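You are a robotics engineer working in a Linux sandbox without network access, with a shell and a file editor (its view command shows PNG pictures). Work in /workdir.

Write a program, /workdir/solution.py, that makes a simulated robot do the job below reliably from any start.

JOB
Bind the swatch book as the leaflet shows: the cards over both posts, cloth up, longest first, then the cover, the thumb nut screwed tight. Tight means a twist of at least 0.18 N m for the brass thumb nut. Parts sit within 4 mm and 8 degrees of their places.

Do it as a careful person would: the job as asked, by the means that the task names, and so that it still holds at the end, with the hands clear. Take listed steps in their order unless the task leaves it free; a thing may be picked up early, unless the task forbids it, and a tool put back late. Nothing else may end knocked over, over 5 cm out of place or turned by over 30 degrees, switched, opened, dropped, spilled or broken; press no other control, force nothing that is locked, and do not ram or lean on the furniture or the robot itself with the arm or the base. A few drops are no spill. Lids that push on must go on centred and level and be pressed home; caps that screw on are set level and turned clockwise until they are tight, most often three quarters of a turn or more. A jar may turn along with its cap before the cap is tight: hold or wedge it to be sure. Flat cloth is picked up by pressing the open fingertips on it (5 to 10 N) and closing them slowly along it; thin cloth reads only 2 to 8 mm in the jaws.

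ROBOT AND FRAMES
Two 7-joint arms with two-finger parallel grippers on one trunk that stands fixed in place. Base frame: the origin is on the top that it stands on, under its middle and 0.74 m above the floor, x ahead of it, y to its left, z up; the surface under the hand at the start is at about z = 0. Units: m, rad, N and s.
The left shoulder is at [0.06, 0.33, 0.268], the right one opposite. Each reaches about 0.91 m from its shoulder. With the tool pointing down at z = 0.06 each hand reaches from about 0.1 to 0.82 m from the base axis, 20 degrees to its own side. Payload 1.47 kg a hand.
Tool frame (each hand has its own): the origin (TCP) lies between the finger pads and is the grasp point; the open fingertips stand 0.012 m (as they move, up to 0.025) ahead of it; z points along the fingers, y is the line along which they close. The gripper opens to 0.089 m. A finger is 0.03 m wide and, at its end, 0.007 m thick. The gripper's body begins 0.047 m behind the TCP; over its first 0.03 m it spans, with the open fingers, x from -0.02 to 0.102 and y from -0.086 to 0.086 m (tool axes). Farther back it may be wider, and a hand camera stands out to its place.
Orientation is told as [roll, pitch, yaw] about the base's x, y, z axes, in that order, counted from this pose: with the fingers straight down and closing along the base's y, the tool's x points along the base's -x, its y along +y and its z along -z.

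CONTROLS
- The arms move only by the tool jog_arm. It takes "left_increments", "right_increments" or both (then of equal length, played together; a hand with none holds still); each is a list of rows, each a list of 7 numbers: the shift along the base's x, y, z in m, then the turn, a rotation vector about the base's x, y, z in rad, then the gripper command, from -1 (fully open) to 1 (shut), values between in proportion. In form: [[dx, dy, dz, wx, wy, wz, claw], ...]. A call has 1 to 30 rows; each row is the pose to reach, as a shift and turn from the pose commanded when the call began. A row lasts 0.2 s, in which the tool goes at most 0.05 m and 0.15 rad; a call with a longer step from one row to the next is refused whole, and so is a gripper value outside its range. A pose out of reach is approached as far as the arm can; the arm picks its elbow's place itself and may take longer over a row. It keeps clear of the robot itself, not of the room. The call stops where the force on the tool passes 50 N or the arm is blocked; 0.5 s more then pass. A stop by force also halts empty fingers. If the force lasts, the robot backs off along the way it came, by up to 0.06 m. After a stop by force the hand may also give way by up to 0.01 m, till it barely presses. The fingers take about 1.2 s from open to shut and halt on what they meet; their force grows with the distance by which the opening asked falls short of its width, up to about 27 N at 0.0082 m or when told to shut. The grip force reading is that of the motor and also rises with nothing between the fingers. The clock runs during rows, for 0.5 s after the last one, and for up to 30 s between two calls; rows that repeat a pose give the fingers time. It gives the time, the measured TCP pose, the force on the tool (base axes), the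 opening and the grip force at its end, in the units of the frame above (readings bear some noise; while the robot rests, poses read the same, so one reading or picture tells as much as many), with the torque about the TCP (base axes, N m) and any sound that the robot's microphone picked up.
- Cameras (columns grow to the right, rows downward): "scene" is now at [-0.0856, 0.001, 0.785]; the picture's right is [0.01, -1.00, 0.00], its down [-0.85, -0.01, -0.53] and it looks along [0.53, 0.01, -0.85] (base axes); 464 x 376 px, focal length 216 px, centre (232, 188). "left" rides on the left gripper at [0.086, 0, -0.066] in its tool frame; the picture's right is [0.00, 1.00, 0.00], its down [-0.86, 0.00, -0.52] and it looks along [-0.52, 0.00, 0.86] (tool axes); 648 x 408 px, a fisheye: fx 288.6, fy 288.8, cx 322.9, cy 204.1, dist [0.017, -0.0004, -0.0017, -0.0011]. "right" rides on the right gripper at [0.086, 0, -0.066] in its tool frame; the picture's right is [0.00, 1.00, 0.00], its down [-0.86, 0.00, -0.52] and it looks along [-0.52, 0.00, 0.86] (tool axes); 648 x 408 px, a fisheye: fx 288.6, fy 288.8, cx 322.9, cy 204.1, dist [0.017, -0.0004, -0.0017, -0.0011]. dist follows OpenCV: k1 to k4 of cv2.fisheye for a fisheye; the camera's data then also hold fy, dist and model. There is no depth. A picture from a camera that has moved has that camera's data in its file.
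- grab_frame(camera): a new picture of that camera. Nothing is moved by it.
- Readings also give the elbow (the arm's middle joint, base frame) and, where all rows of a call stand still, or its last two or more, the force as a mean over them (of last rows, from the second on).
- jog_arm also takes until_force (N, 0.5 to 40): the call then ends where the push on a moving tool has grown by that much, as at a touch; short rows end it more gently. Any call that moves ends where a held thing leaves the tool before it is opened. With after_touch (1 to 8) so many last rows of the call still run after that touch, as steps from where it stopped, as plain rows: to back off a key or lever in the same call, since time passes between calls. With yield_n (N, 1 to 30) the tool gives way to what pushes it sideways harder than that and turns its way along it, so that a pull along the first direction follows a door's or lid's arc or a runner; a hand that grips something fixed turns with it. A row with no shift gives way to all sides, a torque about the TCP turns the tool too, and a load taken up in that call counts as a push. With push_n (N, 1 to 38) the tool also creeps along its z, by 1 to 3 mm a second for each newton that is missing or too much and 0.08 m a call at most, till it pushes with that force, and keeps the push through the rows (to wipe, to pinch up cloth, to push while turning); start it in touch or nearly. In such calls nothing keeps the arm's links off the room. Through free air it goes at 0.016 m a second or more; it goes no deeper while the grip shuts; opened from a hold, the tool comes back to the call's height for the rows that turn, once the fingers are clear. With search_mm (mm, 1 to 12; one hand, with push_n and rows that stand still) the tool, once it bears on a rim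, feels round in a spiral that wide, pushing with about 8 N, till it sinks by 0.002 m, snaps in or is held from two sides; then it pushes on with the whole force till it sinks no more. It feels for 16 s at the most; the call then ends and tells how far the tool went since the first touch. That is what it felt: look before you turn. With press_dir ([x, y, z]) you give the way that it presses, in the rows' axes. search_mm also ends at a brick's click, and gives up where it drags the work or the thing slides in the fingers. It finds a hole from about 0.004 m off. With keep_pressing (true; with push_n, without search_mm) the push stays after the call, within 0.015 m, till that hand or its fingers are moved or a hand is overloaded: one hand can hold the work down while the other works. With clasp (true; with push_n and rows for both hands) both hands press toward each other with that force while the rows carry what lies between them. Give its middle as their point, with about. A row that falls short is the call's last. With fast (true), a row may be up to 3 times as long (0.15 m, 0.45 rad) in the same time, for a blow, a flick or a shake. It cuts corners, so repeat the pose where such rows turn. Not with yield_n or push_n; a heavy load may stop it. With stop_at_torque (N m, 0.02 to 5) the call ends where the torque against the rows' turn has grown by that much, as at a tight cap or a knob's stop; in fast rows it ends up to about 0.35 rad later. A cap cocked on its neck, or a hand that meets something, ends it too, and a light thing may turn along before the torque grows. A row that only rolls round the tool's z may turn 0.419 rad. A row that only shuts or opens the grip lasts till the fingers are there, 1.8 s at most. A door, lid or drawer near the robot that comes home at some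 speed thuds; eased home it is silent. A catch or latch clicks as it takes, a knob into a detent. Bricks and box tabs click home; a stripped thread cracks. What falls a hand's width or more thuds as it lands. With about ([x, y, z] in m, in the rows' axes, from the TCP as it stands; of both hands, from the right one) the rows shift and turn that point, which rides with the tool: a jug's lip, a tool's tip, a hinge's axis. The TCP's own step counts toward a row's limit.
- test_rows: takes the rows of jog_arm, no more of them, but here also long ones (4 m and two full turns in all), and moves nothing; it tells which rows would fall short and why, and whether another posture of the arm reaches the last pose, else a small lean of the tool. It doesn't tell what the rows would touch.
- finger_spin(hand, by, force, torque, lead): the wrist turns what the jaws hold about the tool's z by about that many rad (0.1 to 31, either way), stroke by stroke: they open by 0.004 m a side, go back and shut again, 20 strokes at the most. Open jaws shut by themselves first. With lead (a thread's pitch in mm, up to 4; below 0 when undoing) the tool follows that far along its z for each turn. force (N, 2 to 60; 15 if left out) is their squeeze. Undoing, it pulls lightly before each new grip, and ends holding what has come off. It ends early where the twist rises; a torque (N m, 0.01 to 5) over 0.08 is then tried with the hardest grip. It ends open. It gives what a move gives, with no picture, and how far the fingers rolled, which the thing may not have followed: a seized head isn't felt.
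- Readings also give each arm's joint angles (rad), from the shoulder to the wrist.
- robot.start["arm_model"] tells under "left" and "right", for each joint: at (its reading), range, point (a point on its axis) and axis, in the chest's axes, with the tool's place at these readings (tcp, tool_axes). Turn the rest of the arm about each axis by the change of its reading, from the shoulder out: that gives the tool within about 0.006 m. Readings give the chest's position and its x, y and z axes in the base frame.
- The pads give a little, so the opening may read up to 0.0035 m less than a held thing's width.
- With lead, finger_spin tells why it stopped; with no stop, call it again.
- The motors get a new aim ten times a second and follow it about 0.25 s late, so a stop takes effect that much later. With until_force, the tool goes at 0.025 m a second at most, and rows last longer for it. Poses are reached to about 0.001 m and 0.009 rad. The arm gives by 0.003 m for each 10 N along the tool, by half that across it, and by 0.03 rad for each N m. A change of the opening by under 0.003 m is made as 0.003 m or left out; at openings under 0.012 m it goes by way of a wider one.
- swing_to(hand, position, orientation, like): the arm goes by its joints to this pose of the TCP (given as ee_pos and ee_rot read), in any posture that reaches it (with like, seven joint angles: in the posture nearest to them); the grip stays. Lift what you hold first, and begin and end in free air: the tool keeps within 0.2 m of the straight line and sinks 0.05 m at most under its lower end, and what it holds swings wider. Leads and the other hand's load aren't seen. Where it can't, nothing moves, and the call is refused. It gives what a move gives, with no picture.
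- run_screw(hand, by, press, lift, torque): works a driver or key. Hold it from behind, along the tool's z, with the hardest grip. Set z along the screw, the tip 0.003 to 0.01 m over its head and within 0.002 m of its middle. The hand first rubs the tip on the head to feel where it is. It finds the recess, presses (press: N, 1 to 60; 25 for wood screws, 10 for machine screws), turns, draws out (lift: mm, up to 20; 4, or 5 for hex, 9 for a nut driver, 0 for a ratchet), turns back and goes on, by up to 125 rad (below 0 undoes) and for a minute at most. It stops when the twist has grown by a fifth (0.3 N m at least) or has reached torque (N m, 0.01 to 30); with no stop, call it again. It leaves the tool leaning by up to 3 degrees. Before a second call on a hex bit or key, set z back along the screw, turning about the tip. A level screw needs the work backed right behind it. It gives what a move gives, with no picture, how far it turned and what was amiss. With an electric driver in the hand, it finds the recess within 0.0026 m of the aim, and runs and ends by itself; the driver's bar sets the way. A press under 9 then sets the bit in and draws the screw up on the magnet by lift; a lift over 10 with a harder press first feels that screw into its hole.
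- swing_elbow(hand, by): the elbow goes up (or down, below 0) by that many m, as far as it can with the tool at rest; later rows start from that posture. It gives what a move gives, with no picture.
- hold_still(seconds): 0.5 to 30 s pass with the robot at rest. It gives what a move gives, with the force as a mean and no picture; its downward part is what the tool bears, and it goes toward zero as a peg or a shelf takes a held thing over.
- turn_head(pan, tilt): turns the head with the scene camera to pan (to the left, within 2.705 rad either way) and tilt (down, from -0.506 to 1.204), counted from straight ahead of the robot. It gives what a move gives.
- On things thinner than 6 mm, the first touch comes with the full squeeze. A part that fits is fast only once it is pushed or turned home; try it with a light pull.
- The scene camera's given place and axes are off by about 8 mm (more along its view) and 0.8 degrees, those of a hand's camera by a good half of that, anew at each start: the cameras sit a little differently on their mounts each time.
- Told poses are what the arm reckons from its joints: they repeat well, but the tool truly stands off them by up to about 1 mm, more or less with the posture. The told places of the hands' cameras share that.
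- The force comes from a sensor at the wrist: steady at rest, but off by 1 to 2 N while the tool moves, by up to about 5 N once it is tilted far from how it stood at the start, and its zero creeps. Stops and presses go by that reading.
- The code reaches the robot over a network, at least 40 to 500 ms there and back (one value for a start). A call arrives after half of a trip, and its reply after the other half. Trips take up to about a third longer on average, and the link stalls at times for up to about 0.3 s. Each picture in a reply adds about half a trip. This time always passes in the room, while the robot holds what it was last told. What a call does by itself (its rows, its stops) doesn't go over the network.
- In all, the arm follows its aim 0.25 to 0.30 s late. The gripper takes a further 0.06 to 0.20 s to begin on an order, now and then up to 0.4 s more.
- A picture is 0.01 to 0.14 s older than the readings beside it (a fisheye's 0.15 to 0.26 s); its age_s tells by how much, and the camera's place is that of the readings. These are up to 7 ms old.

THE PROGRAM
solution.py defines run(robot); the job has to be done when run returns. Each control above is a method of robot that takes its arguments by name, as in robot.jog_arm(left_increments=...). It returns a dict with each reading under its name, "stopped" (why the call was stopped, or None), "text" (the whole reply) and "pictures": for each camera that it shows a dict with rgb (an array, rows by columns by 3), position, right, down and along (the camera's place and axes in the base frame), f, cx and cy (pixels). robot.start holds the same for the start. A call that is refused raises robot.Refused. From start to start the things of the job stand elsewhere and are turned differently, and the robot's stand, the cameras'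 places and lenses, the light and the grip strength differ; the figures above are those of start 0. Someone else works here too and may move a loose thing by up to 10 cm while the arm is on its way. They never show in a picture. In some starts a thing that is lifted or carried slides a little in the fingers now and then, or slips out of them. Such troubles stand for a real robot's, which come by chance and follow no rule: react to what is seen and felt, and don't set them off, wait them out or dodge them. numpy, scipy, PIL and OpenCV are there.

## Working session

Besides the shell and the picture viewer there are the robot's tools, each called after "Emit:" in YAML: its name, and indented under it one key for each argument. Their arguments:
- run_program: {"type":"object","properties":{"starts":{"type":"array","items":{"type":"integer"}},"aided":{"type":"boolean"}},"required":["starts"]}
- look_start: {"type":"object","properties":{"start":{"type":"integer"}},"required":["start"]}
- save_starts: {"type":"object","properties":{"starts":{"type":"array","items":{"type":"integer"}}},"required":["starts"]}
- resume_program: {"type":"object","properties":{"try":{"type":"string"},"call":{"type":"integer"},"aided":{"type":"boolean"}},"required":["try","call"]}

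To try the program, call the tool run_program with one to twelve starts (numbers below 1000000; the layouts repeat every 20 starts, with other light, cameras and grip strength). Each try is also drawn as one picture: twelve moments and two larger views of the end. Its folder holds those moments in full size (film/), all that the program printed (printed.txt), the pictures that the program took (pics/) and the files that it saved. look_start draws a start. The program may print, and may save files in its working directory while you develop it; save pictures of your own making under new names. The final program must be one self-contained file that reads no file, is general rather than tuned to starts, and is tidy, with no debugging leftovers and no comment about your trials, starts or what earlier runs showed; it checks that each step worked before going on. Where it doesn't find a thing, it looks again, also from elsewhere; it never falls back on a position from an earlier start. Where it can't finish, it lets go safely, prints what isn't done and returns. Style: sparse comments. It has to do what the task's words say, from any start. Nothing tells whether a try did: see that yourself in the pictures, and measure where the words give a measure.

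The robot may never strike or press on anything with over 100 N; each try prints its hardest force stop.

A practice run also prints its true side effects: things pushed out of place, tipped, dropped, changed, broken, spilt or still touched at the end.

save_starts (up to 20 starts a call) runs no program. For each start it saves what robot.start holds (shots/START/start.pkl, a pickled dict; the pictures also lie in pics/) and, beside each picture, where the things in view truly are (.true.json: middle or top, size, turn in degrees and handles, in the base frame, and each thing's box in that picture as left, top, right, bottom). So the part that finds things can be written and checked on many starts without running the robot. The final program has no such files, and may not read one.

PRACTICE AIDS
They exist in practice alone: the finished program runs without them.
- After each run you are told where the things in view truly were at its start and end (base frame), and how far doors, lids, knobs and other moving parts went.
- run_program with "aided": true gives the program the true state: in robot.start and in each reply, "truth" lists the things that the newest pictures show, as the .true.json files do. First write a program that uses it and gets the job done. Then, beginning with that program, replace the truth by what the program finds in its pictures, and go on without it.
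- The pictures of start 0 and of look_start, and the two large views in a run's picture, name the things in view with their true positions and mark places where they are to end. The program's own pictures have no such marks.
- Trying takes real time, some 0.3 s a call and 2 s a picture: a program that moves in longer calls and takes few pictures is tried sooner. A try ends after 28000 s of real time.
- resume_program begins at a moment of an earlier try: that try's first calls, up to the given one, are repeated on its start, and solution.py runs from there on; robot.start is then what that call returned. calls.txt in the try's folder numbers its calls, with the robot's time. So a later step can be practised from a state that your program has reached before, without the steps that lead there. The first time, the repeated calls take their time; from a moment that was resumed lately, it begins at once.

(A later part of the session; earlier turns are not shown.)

```bash
cd /workdir && wc -l src/*.py && cat src/a_vision.py
```

```text
  283 src/a_vision.py
  255 src/b_things.py
  101 src/c_arm.py
  452 src/d_job.py
   55 src/z_dev.py
 1146 total
"""Binds the swatch book: cards (longest first) and cover over both posts, then the thumb nut."""
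import cv2
import numpy as np
from scipy.optimize import least_squares
from scipy.spatial.transform import Rotation

# Sizes of the things, in m. A part's frame has its origin in the top of its front hole,
# x toward its head end and z up; the book's origin is the foot of its threaded post.
CARD_COUNT = 9
WIDTH = 0.052
HEAD = 0.016
PIN = -0.024
CLOTH = -0.031
CARD_THICK, COVER_THICK, NUT_THICK = 0.004, 0.008, 0.015
NUT_RADIUS = 0.014
BOOK_WIDTH, BOOK_LENGTH, BOOK_HEAD = 0.066, 0.168, 0.024
POST_HEIGHT, PIN_HEIGHT = 0.057, 0.044
BOARD_TOP, RISER_TOP, BOOK_TOP = 0.027, 0.036, 0.037
BOARD_EXTENT = 0.074, -0.194, 0.31
RISER_WIDTH, RISER_INSET, FENCE_WIDTH = 0.028, 0.006, 0.015
THREAD_PITCH, THREAD_LEAD_IN = 0.001, 0.007

FULL_OPENING = 0.089
CARRY_HEIGHT = 0.14
TIGHT, TIGHT_ENOUGH = 0.25, 0.2

X, Y, Z = np.eye(3)


def unit(v):
    return v / (np.linalg.norm(v, axis=-1, keepdims=True) + 1e-12)


def turn(rotvec):
    return Rotation.from_rotvec(rotvec).as_matrix()


def wrap(angle):
    return (angle + np.pi) % (2 * np.pi) - np.pi


class Pose:
    def __init__(self, p=(0, 0, 0), R=np.eye(3)):
        self.p, self.R = np.array(p, float), np.array(R, float)

    @classmethod
    def flat(cls, p, yaw=0.0):
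        return cls(p, turn(yaw * Z))

    def __call__(self, points):
        return np.asarray(points, float) @ self.R.T + self.p

    def __mul__(self, other):
        return Pose(self(other.p), self.R @ other.R)

    def inverse(self):
        return Pose(-self.p @ self.R, self.R.T)

    def nudged(self, step):
        """Shifted by step[:3] and turned by step[3:], both in its own axes."""
        return Pose(self(step[:3]), self.R @ turn(step[3:]))

    def shifted(self, shift):
        return Pose(self.p + shift, self.R)

    def step_to(self, other):
        rest = self.inverse() * other
        return np.r_[rest.p, Rotation.from_matrix(rest.R).as_rotvec()]

    @property
    def yaw(self):
        return np.arctan2(self.R[1, 0], self.R[0, 0])

    @property
    def tilt(self):
        return np.arccos(np.clip(self.R[2, 2], -1, 1))


class View:
    """A hand camera's picture, with the hand that took it."""

    def __init__(self, picture, hand, opening, mount=np.zeros(6)):
        self.picture, self.hand = picture, hand
        self.image = cv2.GaussianBlur(picture["rgb"].astype(np.float32), (0, 0), 0.7)
        self.remount(mount)
        self.frame = np.zeros(self.image.shape[:2], np.uint8)
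        cv2.circle(self.frame, (round(picture["cx"]), round(picture["cy"])), 312, 1, -1)
        self.frame[:3] = self.frame[-3:] = 0
        self.clear = self.frame.copy()
        for side in (-1, 1):
            tip = [(x, side * (opening / 2 + y), -0.027) for x in (-0.019, 0.019) for y in (-0.003, 0.011)]
            root = [(x, side * (opening / 2 + y), 0.045) for x in (-0.02, 0.02) for y in (-0.003, 0.04)]
            outline = cv2.convexHull(self.project(hand(tip + root)).astype(np.int32))
            cv2.fillConvexPoly(self.clear, outline, 0)

    def remount(self, mount):
        told = np.array([self.picture[k] for k in ("right", "down", "along")], float)
        self.axes = turn(mount[3:]) @ told
        self.at = np.asarray(self.picture["position"], float) + mount[:3] @ told

    def project(self, points):
        c, pic = (points - self.at) @ self.axes.T, self.picture
        radius = np.hypot(c[..., 0], c[..., 1]) + 1e-12
        angle = np.minimum(np.arctan2(radius, c[..., 2]), 1.5)
        scale = angle * np.polyval([*pic["dist"][::-1], 1], angle ** 2) / radius
        return np.stack([pic["cx"] + pic["f"] * scale * c[..., 0], pic["cy"] + pic["fy"] * scale * c[..., 1]], -1)

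    def sample(self, pixels, image=None):
        image = self.image if image is None else image
        grid = pixels.reshape(-1, pixels.shape[-2], 2).astype(np.float32)
        return cv2.remap(image, grid, None, cv2.INTER_LINEAR).reshape(pixels.shape[:-1] + image.shape[2:])

    def colours(self, points):
        return self.sample(self.project(points))

    def sees(self, points):
        return self.sample(self.project(points), self.clear) > 0

    def plan(self, z, reach=0.34, cell=0.001):
        """The level plane at height z as seen from above: its points, their colours, and which are in view."""
        steps = np.arange(-reach, reach, cell)
        middle = self.at + 0.3 * reach * self.hand.R[:, 0]
        x, y = np.meshgrid(middle[0] + steps, middle[1] + steps, indexing="ij")
        points = np.stack([x, y, np.full_like(x, z)], -1)
        pixels = self.project(points)
        steep = unit(self.at - points)[..., 2] > 0.4
        return points, self.sample(pixels), (self.sample(pixels, self.clear) > 0) & steep


# An outline is an array of rows: point, tangent and polarity. Polarity 1 says that it is
# brighter to the left of the tangent, -1 darker, 0 that the colour changes either way.
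def line(a, b, polarity, z=0.0, spacing=0.003):
    a, b = np.array([*a, z]), np.array([*b, z])
    count = max(2, round(np.linalg.norm(b - a) / spacing))
    return np.array([[*(a + (b - a) * s), *unit(b - a), polarity] for s in (np.arange(count) + 0.5) / count])


def arc(x, radius, polarity, z=0.0, start=0.0, end=2 * np.pi, count=12):
    angles = start + (end - start) * (np.arange(count) + 0.5) / count
    return np.array([[x + radius * np.cos(a), radius * np.sin(a), z, -np.sin(a), np.cos(a), 0, polarity]
                     for a in angles])


def upright(x, y, low, high, polarity):
    heights = np.linspace(low, high, max(2, round((high - low) / 0.0015)))
    return np.array([[x, y, z, 0, 0, 1, polarity] for z in heights])


def box_edges(eye, front, rear, half):
    """The four sides of a rectangle, anticlockwise, each with whether its face is turned to the eye."""
    corners = np.array([(front, -half), (front, half), (rear, half), (rear, -half)])
    for a, b in zip(corners, np.roll(corners, -1, 0)):
        along = unit(b - a)
        yield a + 0.002 * along, b - 0.002 * along, (eye[:2] - a) @ [along[1], -along[0]] > -0.001


class Edges:
    """Where a picture shows the points of an outline."""

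    def __init__(self, view, outline, pose, reach, masked=True):
        points = pose(outline[:, :3])
        pixels = view.project(points)
        along = unit(view.project(points + 1e-4 * outline[:, 3:6] @ pose.R.T) - pixels)
        left = np.stack([along[:, 1], -along[:, 0]], -1)
        steps = np.arange(-reach - 1, reach + 1.01, 0.5)
        scan = pixels[:, None] + steps[:, None] * left[:, None]
        profile = sum(view.sample(scan + s * along[:, None]) for s in (-0.8, 0, 0.8)) / 3
        slope = profile[:, 2:] - profile[:, :-2]
        polarity = outline[:, 6:7]
        strength = np.where(polarity == 0, np.linalg.norm(slope, axis=-1) / 3 ** 0.5,
                            polarity * (slope @ [0.05, 0.25, 0.7]))
        peaks = (strength[:, 1:-1] >= strength[:, :-2]) & (strength[:, 1:-1] > strength[:, 2:])
        merit = np.sqrt(np.maximum(strength[:, 1:-1], 0)) * peaks * np.exp(-0.5 * (steps[2:-2] / reach) ** 2)
        best, rows = merit.argmax(1) + 1, np.arange(len(points))
        before, peak, after = (strength[rows, best + k] for k in (-1, 0, 1))
        offset = steps[best + 1] + 0.25 * (before - after) / np.minimum(before - 2 * peak + after, -1e-6)
        contrast = peak / (profile[rows, best + 1].mean(-1) + 25)
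        visible = view.sample(pixels, view.clear if masked else view.frame) > 0
        found = visible & (merit.max(1) > 0) & (peak > -0.25 * strength.min(1))
        self.view, self.points, self.left, self.visible = view, outline[:, :3], left, visible
        self.pixels = pixels + np.where(found, offset, 0)[:, None] * left
        self.weight = found * np.clip((contrast - 0.008) / 0.04, 0, 1)

    def errors(self, pose):
        return ((self.view.project(pose(self.points)) - self.pixels) * self.left).sum(-1)

    def support(self, pose):
        """The share of the visible outline that lies on an edge."""
        hits = np.minimum(2 * self.weight, 1) * (np.abs(self.errors(pose)) < 1.0)
        return hits.sum() / max(self.visible.sum(), 0.5 * len(hits))


FREE = np.array([0.02, 0.02, 0.02, 0.2, 0.2, 0.3])
LEVEL = np.array([0.02, 0.02, 0.02, 1e-4, 1e-4, 0.3])
RESTING = np.array([0.02, 0.02, 5e-5, 5e-4, 5e-4, 0.3])


def fit(views, outline, pose, spread, reaches=(5, 3, 2, 2), masked=True):
    """Moves pose, by about spread in each of its six ways, till outline(eye) lies on the pictures' edges."""
    step = np.zeros(6)
    for reach in reaches:
        now = pose.nudged(step)
        found = [Edges(v, outline(now.inverse()(v.at)), now, reach, masked) for v in views]
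        weight = np.concatenate([e.weight for e in found])

        def errors(s):
            moved = pose.nudged(s)
            return np.concatenate([e.errors(moved) for e in found])

        slopes = np.stack([(errors(step + d) - errors(step)) / 1e-5 for d in np.eye(6) * 1e-5], -1)
        for scale in (0.5, 0.3, 0.2):
            error = errors(step)
            w = weight / (1 + (error / (scale * reach)) ** 2) ** 2
            normal = slopes.T @ (slopes * w[:, None]) + np.diag(1 / spread ** 2)
            step = step - np.linalg.solve(normal, slopes.T @ (w * error) + step / spread ** 2)
    pose = pose.nudged(step)
    return pose, np.mean([e.support(pose) for e in found])


def patch(x0, x1, y0, y1, z=0.0, cell=0.002):
    x, y = np.meshgrid(np.arange(x0, x1 + 1e-6, cell), np.arange(y0, y1 + 1e-6, cell), indexing="ij")
    return np.stack([x, y, np.full_like(x, z)], -1)


def disc(radius):
    return cv2.getStructuringElement(cv2.MORPH_ELLIPSE, (2 * radius + 1, 2 * radius + 1))


def dark_spots(points, colours, valid):
    grey = cv2.GaussianBlur(colours.mean(-1), (0, 0), 1.2)
    around = cv2.morphologyEx(grey, cv2.MORPH_CLOSE, disc(6))
    angles = np.arange(12) * np.pi / 6
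    ring = np.min([np.roll(grey, (round(6 * np.cos(a)), round(6 * np.sin(a))), (0, 1)) for a in angles], 0)
    depth = (np.minimum(ring, around) - grey) / (around + 10)
    inside = cv2.erode(valid.astype(np.uint8), disc(6)) > 0
    return points[(depth == cv2.dilate(depth, disc(5))) & (depth > 0.08) & inside]


def at_height(view, point, z):
    return view.at + (point - view.at) * (z - view.at[2]) / (point[2] - view.at[2])


def dark_boxes(view, z, width, length):
    """Poses at the middles of dark rectangles of about this size, x along their length."""
    points, colours, valid = view.plan(z, cell=0.002)
    grey = cv2.GaussianBlur(colours.max(-1), (0, 0), 1)
    light = np.percentile(grey[valid], 75)
    boxes = []
    for share in np.arange(0.75, 0.2, -0.06):
        dark = cv2.morphologyEx(((grey < share * light) & valid).astype(np.uint8), cv2.MORPH_OPEN, disc(5))
        for contour in cv2.findContours(dark, cv2.RETR_EXTERNAL, cv2.CHAIN_APPROX_SIMPLE)[0]:
            corners = points[0, 0, :2] + 0.002 * cv2.boxPoints(cv2.minAreaRect(contour))[:, ::-1]
            short, long = sorted((corners[1] - corners[0], corners[2] - corners[1]), key=np.linalg.norm)
            sizes = np.linalg.norm([short, long], axis=1) / [width, length]
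            pose = Pose.flat([*corners.mean(0), z], np.arctan2(long[1], long[0]))
            if 0.72 < sizes.min() and sizes.max() < 1.3 and all(np.linalg.norm(pose.p - b.p) > 0.004 for b in boxes):
                boxes.append(pose)
    return boxes


def brassiness(colours):
    red, green, blue = np.moveaxis(colours, -1, 0)
    return (np.minimum(red, 1.4 * green) - blue) / (red + blue + 20)


def settled(view, outline, pose):
    """Fits a thing that lies somewhere, as level unless it clearly leans."""
    level = fit([view], outline, pose, LEVEL) if pose.tilt < 0.02 else (pose, 0)
    free = fit([view], outline, pose, FREE, (7, 5, 3, 2, 2))
    if free[0].tilt < 0.05 and free[1] > level[1]:
        level = fit([view], outline, Pose.flat(free[0].p, free[0].yaw), LEVEL)
    return level if level[1] > free[1] - 0.08 and (free[0].tilt < 0.05 or level[1] > 0.88) else free


def distinct(view, fits):
    """The best of the fits for each place in the picture."""
    kept, places = [], []
    for pose, _ in sorted(fits, key=lambda f: -f[1]):
        place = at_height(view, pose(PIN / 2 * X), RISER_TOP)
        if all(np.linalg.norm(place - other) > 0.027 for other in places):
            kept.append(pose)
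            places.append(place)
    return kept
```

```bash
cd /workdir && cat src/b_things.py
```

```text
class Part:
    width, grip_at = WIDTH, -0.007

    def __init__(self, name, pose):
        self.name, self.pose, self.home = name, pose, pose

    @property
    def extent(self):
        """Its front end, rear end and half width."""
        return HEAD, HEAD - self.length, self.width / 2


class Card(Part):
    thick = CARD_THICK

    def __init__(self, pose, length, cloth):
        super().__init__(f"the {length * 1000:.0f} mm card", pose)
        self.length, self.cloth, self.rivals = length, cloth, []

    @staticmethod
    def head(eye=None):
        w = WIDTH / 2
        return np.vstack([line((HEAD, -w + 0.002), (HEAD, w - 0.002), 0),
                          line((CLOTH, w - 0.002), (CLOTH, -w + 0.002), 0),
                          line((HEAD - 0.008, w), (CLOTH + 0.002, w), 1),
                          line((CLOTH + 0.002, -w), (HEAD - 0.008, -w), 1),
                          arc(0, 0.0035, -1), arc(PIN, 0.003, -1)])

    def outline(self, eye):
        w, tail = WIDTH / 2, max(HEAD - self.length + 0.005, -0.09)
        return np.vstack([self.head(), line((CLOTH - 0.002, w), (tail, w), 0, spacing=0.006),
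                          line((tail, -w), (CLOTH - 0.002, -w), 0, spacing=0.006)])

    @classmethod
    def find(cls, view):
        z = RISER_TOP + CARD_THICK
        spots = dark_spots(*view.plan(z))
        gaps = np.linalg.norm(spots[:, None] - spots[None], axis=-1)
        fits = []
        for i, j in zip(*np.nonzero((gaps > 0.017) & (gaps < 0.036))):
            height = np.clip(view.at[2] - (view.at[2] - z) * -PIN / gaps[i, j], 0, 0.09)
            front, rear = at_height(view, spots[i], height), at_height(view, spots[j], height)
            pose = Pose.flat(front, np.arctan2(*(front - rear)[1::-1]))
            if cls.has_head(view, pose):
                pose, support = settled(view, cls.head, pose)
                holes = Edges(view, cls.head()[-24:], pose, 2).support(pose)
                if support > 0.7 and holes > 0.7 and -0.015 < pose.p[2] < 0.11 and cls.has_head(view, pose):
                    fits.append((pose, support))
        return distinct(view, fits)

    @staticmethod
    def has_head(view, pose):
        def colours(*bounds):
            return view.colours(pose(patch(*bounds, cell=0.003))).reshape(-1, 3)

        middle = colours(-0.018, -0.006, -0.009, 0.009)
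        white = np.median(middle, 0)
        halves = [np.vstack([middle, colours(-0.027, 0.012, y, y + 0.012)]) for y in (-0.019, 0.007)]
        even = max(np.mean(np.abs(half - white).max(-1) < 0.25 * white.max()) for half in halves)
        bright = white[2] > 0.75 * np.percentile(view.image[::8, ::8, 2], 60)
        return even > 0.85 and bright and white[2] > 0.55 * white[0]

    @staticmethod
    def cloth_colour(view, pose):
        """The cloth's hue and lightness against the white of the head."""
        cloth = view.colours(pose(patch(-0.044, -0.034, -0.02, 0.02, cell=0.001))).mean((0, 1))
        white = np.percentile(view.colours(pose(patch(-0.028, -0.018, -0.02, 0.02))), 65, (0, 1))
        red, green, blue = cloth / white
        return np.array([red - green, green - blue, (red + green + blue) / 6])

    @staticmethod
    def measure(view, pose):
        """The card's length, from where its long edges stop; None where that isn't in view."""
        strip = pose(patch(-0.17, CLOTH - 0.003, -0.03, 0.03, cell=0.001))[::-1]
        shade = np.log(cv2.blur(view.colours(strip), (1, 3)) + 20)
        steps = [shade[:, 6:9].mean(1) - shade[:, :3].mean(1), shade[:, -9:-6].mean(1) - shade[:, -3:].mean(1)]
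        contrast = np.mean([np.linalg.norm(step, axis=-1) for step in steps], 0)
        ends = np.nonzero(np.convolve(contrast < 0.35 * np.median(contrast[:10]), np.ones(6), "valid") == 6)[0]
        if not len(ends) or not view.sees(strip[:ends[0] + 6]).all():
            return None
        across = np.linalg.norm(np.gradient(shade[:, 10:-10].mean(1), axis=0), axis=-1)
        first = max(ends[0] - 15, 0)
        return HEAD - CLOTH + 0.004 + 0.001 * (first + across[first:ends[0] + 4].argmax())

    def shows(self, view, pose):
        cloth, length = self.cloth_colour(view, pose), self.measure(view, pose)

        def unlikeness(card):
            longer = min(abs(length - card.length) / 0.008, 1) if length else 0
            elsewhere = np.linalg.norm(pose.p - card.pose.p) > 0.008
            return np.linalg.norm(cloth - card.cloth) / 0.05 + longer + 0.7 * elsewhere

        return min(self.rivals, key=unlikeness) is self and self.has_head(view, pose)


class Cover(Part):
    length, thick, grip_at = WIDTH, COVER_THICK, -0.01

    @staticmethod
    def outline(eye):
        sides = box_edges(eye, HEAD, HEAD - WIDTH, WIDTH / 2)
        return np.vstack([line(a, b, -1, -COVER_THICK * facing, 0.002) for a, b, facing in sides])

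    @classmethod
    def find(cls, view):
        fits = []
        for box in dark_boxes(view, RISER_TOP + COVER_THICK, WIDTH, WIDTH):
            ways = [box * Pose.flat((0, 0, 0), k * np.pi / 2) * Pose((WIDTH / 2 - HEAD) * X) for k in range(4)]
            pose, support = settled(view, cls.outline, ways[0])
            ways = [pose * ways[0].inverse() * way for way in ways]
            pose = max(ways, key=lambda way: cls.lettering(view, way))
            whole = view.sees(pose(cls.outline(Z)[:, :3])).mean() > 0.9
            if whole and support > 0.65 and -0.015 < pose.p[2] < 0.11 and cls.shows(view, pose):
                fits.append((pose, support))
        return distinct(view, fits)

    @staticmethod
    def lettering(view, pose):
        """How much the gold line of print along the rear edge stands out."""
        red = view.colours(pose(patch(-0.033, -0.012, -0.02, 0.02, cell=0.001)))[..., 0].mean(1)
        return (red[1:6].max() - red[-8:].mean()) / (red[-8:].mean() + 20)

    @classmethod
    def shows(cls, view, pose):
        face = view.colours(pose(patch(-0.022, 0.012, -0.021, 0.021)))
        black, light = np.median(face, (0, 1)), np.percentile(view.image[::8, ::8].max(-1), 75)
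        plain = np.mean(np.abs(face - black).max(-1) < 0.08 * light) > 0.85
        return plain and black.max() < 0.55 * light and np.ptp(black) < 0.13 * light and cls.lettering(view, pose) > 0.1


class Nut(Part):
    width = length = 2 * NUT_RADIUS
    thick, grip_at = NUT_THICK, 0.0
    extent = NUT_RADIUS, -NUT_RADIUS, NUT_RADIUS

    @staticmethod
    def outline(eye):
        near, radius = np.arctan2(eye[1], eye[0]), NUT_RADIUS - 0.0006
        return np.vstack([arc(0, radius, 0, 0, near + 1.4, near + 2 * np.pi - 1.4, 24),
                          arc(0, radius, 0, -NUT_THICK, near - 1.2, near + 1.2), arc(0, 0.0031, 0, count=16)])

    @classmethod
    def find(cls, view):
        fits = []
        for spot in dark_spots(*view.plan(BOARD_TOP + NUT_THICK)):
            if cls.shows(view, Pose(spot)):
                starts = [Pose(at_height(view, spot, z + NUT_THICK)) for z in (BOARD_TOP, 0, 0.04, 0.06, 0.08)]
                tries = [fit([view], cls.outline, start, RESTING) for start in starts]
                pose, support = next(f for f in tries if f[1] > max(other[1] for other in tries) - 0.05)
                if support > 0.7 and -0.005 < pose.p[2] < 0.12:
                    fits.append((Pose(pose.p), support))
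        return distinct(view, fits)

    @staticmethod
    def shows(view, pose):
        ring = view.colours(pose(np.vstack([arc(0, r, 0)[:, :3] for r in (0.007, 0.0095)])))
        brass = np.median(ring, 0)
        return brassiness(brass) > 0.4 and np.mean(np.abs(ring - brass).max(-1) < 0.25 * brass.max()) > 0.8


class Book:
    extent = BOOK_HEAD, BOOK_HEAD - BOOK_LENGTH, BOOK_WIDTH / 2

    def __init__(self, pose):
        self.pose, self.stack = pose, []

    @property
    def height(self):
        return sum(part.thick for part in self.stack)

    def seat(self, part):
        return self.pose * Pose((self.height + part.thick) * Z)

    def outline(self, eye):
        sides = [line(a, b, -1, spacing=0.004) for a, b, facing in box_edges(eye, *self.extent) if not facing]
        edges, top = np.vstack(sides), 0
        for part in self.stack:
            top += part.thick
            crossing = edges[:, :3] + (eye - edges[:, :3]) * top / eye[2]
            edges = edges[~within(crossing, part.extent, 0.002)]
        edges = [edges]
        for x, radius, high in ((0, 0.003, POST_HEIGHT - 0.002), (PIN, 0.0025, PIN_HEIGHT - 0.006)):
            aside = radius * unit(np.cross(Z, eye - x * X))
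            low = top + 0.002 if self.stack else 0.015
            bright = not self.stack or isinstance(self.stack[-1], Cover)
            if high > low:
                edges += [upright(x + s * aside[0], s * aside[1], low, high, 0 if bright else -s) for s in (-1, 1)]
        return np.vstack(edges)

    @classmethod
    def find(cls, view):
        """The bare back with its posts."""
        def rim(eye):
            return np.vstack([line(a, b, -1, spacing=0.005) for a, b, _ in box_edges(eye, *cls.extent)])

        def posts(pose):
            axes = [upright(x, 0, 0.02, high, 0)[:, :3] for x, high in ((0, POST_HEIGHT), (PIN, PIN_HEIGHT))]
            pixels = view.project(pose(np.vstack(axes)))
            nearby = pixels + np.mgrid[-2:3, -2:3].reshape(2, -1).T[:, None]
            return brassiness(view.sample(nearby)).max(0).mean()

        middle = Pose((BOOK_HEAD - BOOK_LENGTH / 2) * X)
        fits = []
        for box in dark_boxes(view, BOOK_TOP, BOOK_WIDTH, BOOK_LENGTH):
            pose, support = fit([view], rim, box * middle.inverse(), LEVEL)
            ways = [pose * middle * Pose.flat((0, 0, 0), yaw) * middle.inverse() for yaw in (0, np.pi)]
            without, pose = sorted(ways, key=posts)
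            if support > 0.7 and posts(pose) > posts(without) + 0.05:
                fits.append((Pose.flat(at_height(view, pose.p, BOOK_TOP), pose.yaw), support))
        return distinct(view, fits)


def within(points, extent, margin=0.0):
    front, rear, half = extent
    x, y = points[..., 0], points[..., 1]
    return (x < front + margin) & (x > rear - margin) & (np.abs(y) < half + margin)


def calibrate(views):
    """Finds how the camera sits on its mount from the cards that several pictures show; None if they disagree."""
    corners = patch(CLOTH, HEAD, -WIDTH / 2, WIDTH / 2, cell=0.023).reshape(-1, 3)
    places, sightings = [], []
    for view in views:
        for pose in Card.find(view):
            gaps = [np.linalg.norm(pose.p[:2] - place[:2]) for place in places]
            if min(gaps, default=1) > 0.025:
                gaps.append(0)
                places.append([*pose.p, pose.yaw])
            sightings.append([view, np.argmin(gaps), pose])
    if len(sightings) < len(places) + 8:
        return None

    def errors(values):
        mount, slack, at = values[:6], values[6:6 + 6 * len(views)], values[6 + 6 * len(views):].reshape(-1, 4)
        for view, own in zip(views, slack.reshape(-1, 6)):
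            view.remount(mount + own * [3e-4, 3e-4, 3e-4, 1e-3, 1e-3, 1e-3])
        laid = [Pose.flat(place[:3], place[3])(corners) for place in at]
        seen = [(view.project(laid[i]) - pixels).ravel() / 0.4 for (view, i, _), pixels in zip(sightings, shown)]
        return np.concatenate([*seen, slack, (at[:, 2] - RISER_TOP - CARD_THICK) / 0.0002, mount / 0.03])

    values = np.r_[np.zeros(6 + 6 * len(views)), np.ravel(places)]
    for loss in ("soft_l1", "cauchy"):
        for sighting in sightings:
            view, _, pose = sighting
            sighting[2] = fit([view], Card.head, Pose.flat(pose.p, pose.yaw), LEVEL, (8, 4, 2, 2))[0]
        shown = [view.project(pose(corners)) for view, _, pose in sightings]
        rays = [view.axes @ (pose.p - view.at) for view, _, pose in sightings]
        values = least_squares(errors, values, loss=loss, x_scale="jac", max_nfev=25).x
        scatter = np.median(np.abs(errors(values)))
        for view in views:
            view.remount(values[:6])
        for sighting, ray in zip(sightings, rays):
            view, _, pose = sighting
            sighting[2] = Pose(view.at + ray @ view.axes, pose.R)
    return values[:6] if scatter < 1 else None
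```

```bash
cd /workdir && cat src/c_arm.py src/z_dev.py build.sh dv.py mp.py
```

```text
class Unfinished(Exception):
    pass


def tip_reach(opening):
    """How far the fingertips stand ahead of the TCP."""
    return np.interp(opening, [0.028, 0.042, 0.052, 0.056, 0.066, 0.089],
                     [0.0245, 0.0237, 0.0224, 0.0218, 0.0198, 0.012])


def camera_pose(picture):
    return Pose(picture["position"], np.array([picture[k] for k in ("right", "down", "along")]).T)


class Arm:
    """One arm. Its hand's pose is level, x away from its camera, when the fingers point straight down."""

    def __init__(self, robot, side):
        self.robot, self.side, self.reply = robot, side, robot.start
        self.sign = 1 if side == "left" else -1  # its own side, and the way in which its wrist has room
        self.aim, self.spin, self.claw = self.pose, self.pose.yaw, -1.0
        self.camera = self.pose.inverse() * camera_pose(robot.start["pictures"][side])
        self.mount = np.zeros(6)
        self.part = self.held = None

    def read(self, name):
        return np.array(self.reply[f"{self.side}_{name}"], float)

    @property
    def pose(self):
        return Pose(self.read("ee_pos"), Rotation.from_euler("xyz", self.read("ee_rot")).as_matrix())

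    @property
    def opening(self):
        return float(self.read("opening"))

    def view(self, picture):
        return View(picture, camera_pose(picture) * self.camera.inverse(), self.opening, self.mount)

    def look(self):
        return self.view(self.robot.grab_frame(camera=self.side)["pictures"][self.side])

    def move(self, goal=None, opening=None, step=0.04, rest=0, **options):
        """One straight move from the pose last commanded; returns why it was stopped, if it was."""
        start, goal = self.aim, goal or self.aim
        if opening is not None:
            self.claw = float(np.clip(1 - 2 * opening / FULL_OPENING, -1, 1))
        whole = np.r_[goal.p - start.p, Rotation.from_matrix(goal.R @ start.R.T).as_rotvec()]
        count = np.ceil(max(np.linalg.norm(whole[:3]) / step, np.linalg.norm(whole[3:]) / 0.14))
        count = int(np.clip(count, 1, 30 - rest))
        rows = [[*(whole * min(k / count, 1)).tolist(), self.claw] for k in range(1, count + rest + 1)]
        self.reply = self.robot.jog_arm(**{f"{self.side}_increments": rows}, **options)
        stopped = self.reply["stopped"]
        self.spin += wrap(self.pose.yaw - self.spin)
        self.aim = goal
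        if stopped and "line" in stopped:
            way = unit(whole[:3])
            self.aim = Pose(start.p + way * ((self.pose.p - start.p) @ way), goal.R)
        elif stopped or "push_n" in options or "short" in self.reply["text"]:
            self.aim = self.pose
        return stopped

    def wait(self):
        self.reply = self.robot.hold_still(seconds=0.5)

    def rise(self, height=CARRY_HEIGHT, **options):
        if self.aim.p[2] < height - 0.003:
            return self.move(Pose([*self.aim.p[:2], height], self.aim.R), **options)

    def travel(self, goal, opening=None, spin=None):
        """Goes to goal over the top of everything, the wrist turning the way that it can. True if it got there."""
        if self.rise(min(goal.p[2], CARRY_HEIGHT)):
            return False
        ways = [goal.yaw] if spin is None else [spin]
        if spin is None and goal.yaw * self.sign < -0.1:
            ways = [way for way in (goal.yaw, goal.yaw + 2 * np.pi * self.sign) if way * self.sign > -1.5]
        for way in ways:
            start, turned = self.aim, way - self.spin
            legs = int(abs(turned) // 2.5) + 1
            for share in np.arange(1, legs + 1) / legs:
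                leg = Pose(start.p + share * (goal.p - start.p), turn((share - 1) * turned * Z) @ goal.R)
                if self.move(leg, opening, rest=2 * (share == 1)):
                    return False
            miss = self.pose.step_to(goal)
            if np.linalg.norm(miss[:3]) < 0.005 and np.linalg.norm(miss[3:]) < 0.05:
                return True
        return False

    def grip(self, part):
        self.move(opening=0, rest=2)
        return -0.004 < self.opening - part.width < 0.003

    def holding(self):
        return self.part is not None and self.opening > self.part.width - 0.005

    def let_go(self, opening):
        self.part = self.held = None
        for _ in range(3):
            self.move(opening=opening, rest=1)
            if self.opening > opening - 0.003:
                break
import pickle as _pk, sys as _sys, time as _time
_LOG=[]; _OUT=[]; _T={}; _ST={'t':0,'n':0}
np.set_printoptions(precision=2,suppress=True,linewidth=250)
def _who():
    f=_sys._getframe(2); n=[]
    while f and len(n)<3:
        if f.f_code.co_name not in('move','w','look','<listcomp>','<genexpr>','look_from'): n.append(f.f_code.co_name)
        f=f.f_back
    return '<'.join(n)
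def _P(p): return None if p is None else '%s|%s'%(p.p*1000,np.degrees(Rotation.from_matrix(p.R).as_rotvec()))
def _fmt(r):
    if isinstance(r,Pose): return _P(r)
    if isinstance(r,np.ndarray) and r.shape==(6,): return str(r*[1000,1000,1000,57.3,57.3,57.3])
    if isinstance(r,(tuple,list)): return '('+', '.join(_fmt(x) for x in r)+')'
    if isinstance(r,(float,np.floating)): return '%.4f'%r
    return '' if isinstance(r,(View,Arm)) else str(r)
class _Robot:
    def __init__(s,r): s._r=r; s.start=r.start; s.Refused=r.Refused
    def __getattr__(s,name):
        def w(**kw):
            r=getattr(s._r,name)(**kw); _ST['n']+=1; _ST['t']=r.get('time_s',_ST['t'])
            for t in r.get('truth',[]): _T[t['name']]=t
            if name=='jog_arm':
                sd='left' if 'left_increments' in kw else 'right'
                _LOG.append('%d %.1f %s %s %s rot%s F%s T%s op%.1f %s %s'%(_ST['n'],r['time_s'],_who(),sd[0],np.array(r[sd+'_ee_pos'])*1000,r[sd+'_ee_rot'],r[sd+'_force'],r[sd+'_wrist_torque'],r[sd+'_opening']*1000,[k for k in kw if 'incr' not in k],(str(r['stopped'])[:70] if r['stopped'] else '')+r['text'].split('head pan')[1][22:].replace('\n',' / ')[:130]))
            return r
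        return w
_look=Arm.look
def _look2(s):
    v=_look(s); _OUT.append(dict(n=_ST['n'],tag=_who(),side=s.side,pic=v.picture,hand=(v.hand.p,v.hand.R),opening=s.opening,mount=s.mount.copy(),held=s.held and (s.held.p,s.held.R),part=s.part and s.part.name,truth=dict(_T)))
    _LOG.append('%d   pic %d %s drift %s'%(_ST['n'],len(_OUT)-1,_who(),(v.hand.p-s.pose.p)*1000)); return v
Arm.look=_look2
_fit=fit
def fit(*a,**k):
    r=_fit(*a,**k); _ST['sup']=r[1]; _ST['best']=max(_ST.get('best',0),r[1]); _ST['fits']=_ST.get('fits',0)+1; return r
def _trace(name,extra):
    f=getattr(Job,name)
    def w(s,*a,**k):
        _ST['best']=0; _ST['fits']=0; r=f(s,*a,**k)
        _LOG.append('%d ## %s -> %s %s (best %.2f of %d)'%(_ST['n'],name,_fmt(r),extra(s,*a),_ST['best'],_ST['fits'])); return r
    setattr(Job,name,w)
_trace('inspect',lambda s,a:a.side+' '+_P(s.book.pose)+' sup %.2f'%_ST['sup'])
_trace('calibrate',lambda s,a:_fmt(a.mount)+_P(s.book.pose))
_trace('take_stock',lambda s,v:'\n'+'\n'.join('   %s %s'%(p.name,_P(p.pose)) for p in s.parts))
_trace('spot',lambda s,v,p:p.name+' '+_P(p.pose))
_trace('plan_grip',lambda s,p:'')
_trace('check_hold',lambda s,a:_P(a.held))
_trace('on_top',lambda s,v,p:p.name)
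_trace('lower',lambda s,a:_P(a.held and s.book.pose.inverse()*a.pose*a.held))
for _n in('pick','put_back','press_home','search','tighten','add'): _trace(_n,lambda *a:'')
_run=run
def run(robot):
    try: _run(_Robot(robot))
    finally:
        open('log.txt','w').write('\n'.join(_LOG)+'\n'); _pk.dump(_OUT,open('out.pkl','wb'))
#!/bin/bash
# usage: build.sh [dev] [extra files]
cd /workdir
python3 - "$@" <<'P'
import sys,glob
fs=sorted(glob.glob('src/[a-y]_*.py'))+(['src/z_dev.py']+sys.argv[2:] if sys.argv[1:] else [])
open('solution.py','w').write('\n\n\n'.join(open(f).read().strip('\n') for f in fs)+'\n')
P
python3 -c "import solution"
import sys,pickle,time,glob,importlib,numpy as np
from PIL import Image, ImageDraw
src=''.join(open(f).read()+'\n\n' for f in sorted(glob.glob('/workdir/src/[a-y]_*.py')))
exec(compile(src,'sol','exec'),globals())
np.set_printoptions(precision=2,suppress=True,linewidth=200)
_a=np.arcsin(0.5166); TOLD=Pose([-0.0865,0,0.066],np.array([[0,1,0],[np.cos(_a),0,np.sin(_a)],[np.sin(_a),0,-np.cos(_a)]]).T)
def load(run): return pickle.load(open('/workdir/runs/%s/out.pkl'%run,'rb'))
def hand_of(e):
    p=e['pic']; return Pose(p['position'],np.array([p['right'],p['down'],p['along']]).T)*TOLD.inverse()
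def view_of(e,mount=np.zeros(6)): return View(e['pic'],hand_of(e),e['last'][e['side']+'_opening'],mount)
def true_pose(t):
    yaw=np.radians(t['yaw']+90); c=np.array(t['centre'],float); n=t['name']
    if 'nut' in n: return Pose.flat([*c[:2],t['foot_top_z'][1]],0)
    if 'back' in n: return Pose.flat([c[0]+0.06*np.cos(yaw),c[1]+0.06*np.sin(yaw),0.037],yaw)
    P=Pose.flat(c,yaw); return Pose.flat(P([t['size'][1]/2-0.016,0,t['size'][2]/2]),yaw)
def draw(view,items,scale=2,mask=False):
    a=view.picture['rgb'].copy()
    if mask: a[view.clear==0,2]=160
    im=Image.fromarray(a).resize((648*scale,408*scale),Image.BICUBIC); d=ImageDraw.Draw(im)
    for o,p in items:
        for u,v in (view.project(p(o[:,:3]))+0.5)*scale: d.ellipse([u-1,v-1,u+1,v+1],fill=(0,255,0))
    return im
def sheet(ims,out='v/m.png',nc=2):
    w,h=ims[0].size; M=Image.new('RGB',(w*nc,h*((len(ims)+nc-1)//nc)))
    for i,im in enumerate(ims): M.paste(im,(i%nc*w,i//nc*h))
    M.save(out)
import sys,pickle
from PIL import Image, ImageDraw
def mont(items,out,nc=3,scale=1):
    w,h=int(648*scale),int(408*scale)
    M=Image.new('RGB',(w*nc,h*((len(items)+nc-1)//nc)))
    for i,(t,a) in enumerate(items):
        im=Image.fromarray(a).resize((w,h),Image.LANCZOS); ImageDraw.Draw(im).text((3,3),t,fill=(0,255,0)); M.paste(im,((i%nc)*w,(i//nc)*h))
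    M.save(out)
if __name__=='__main__':
    d=pickle.load(open(sys.argv[1]+'/out.pkl','rb'))
    mont([('%d %s'%(int(i),d[int(i)]['tag']),d[int(i)]['pic']['rgb']) for i in sys.argv[2:]],'v/m.png',nc=2 if len(sys.argv)<=6 else 3)
```

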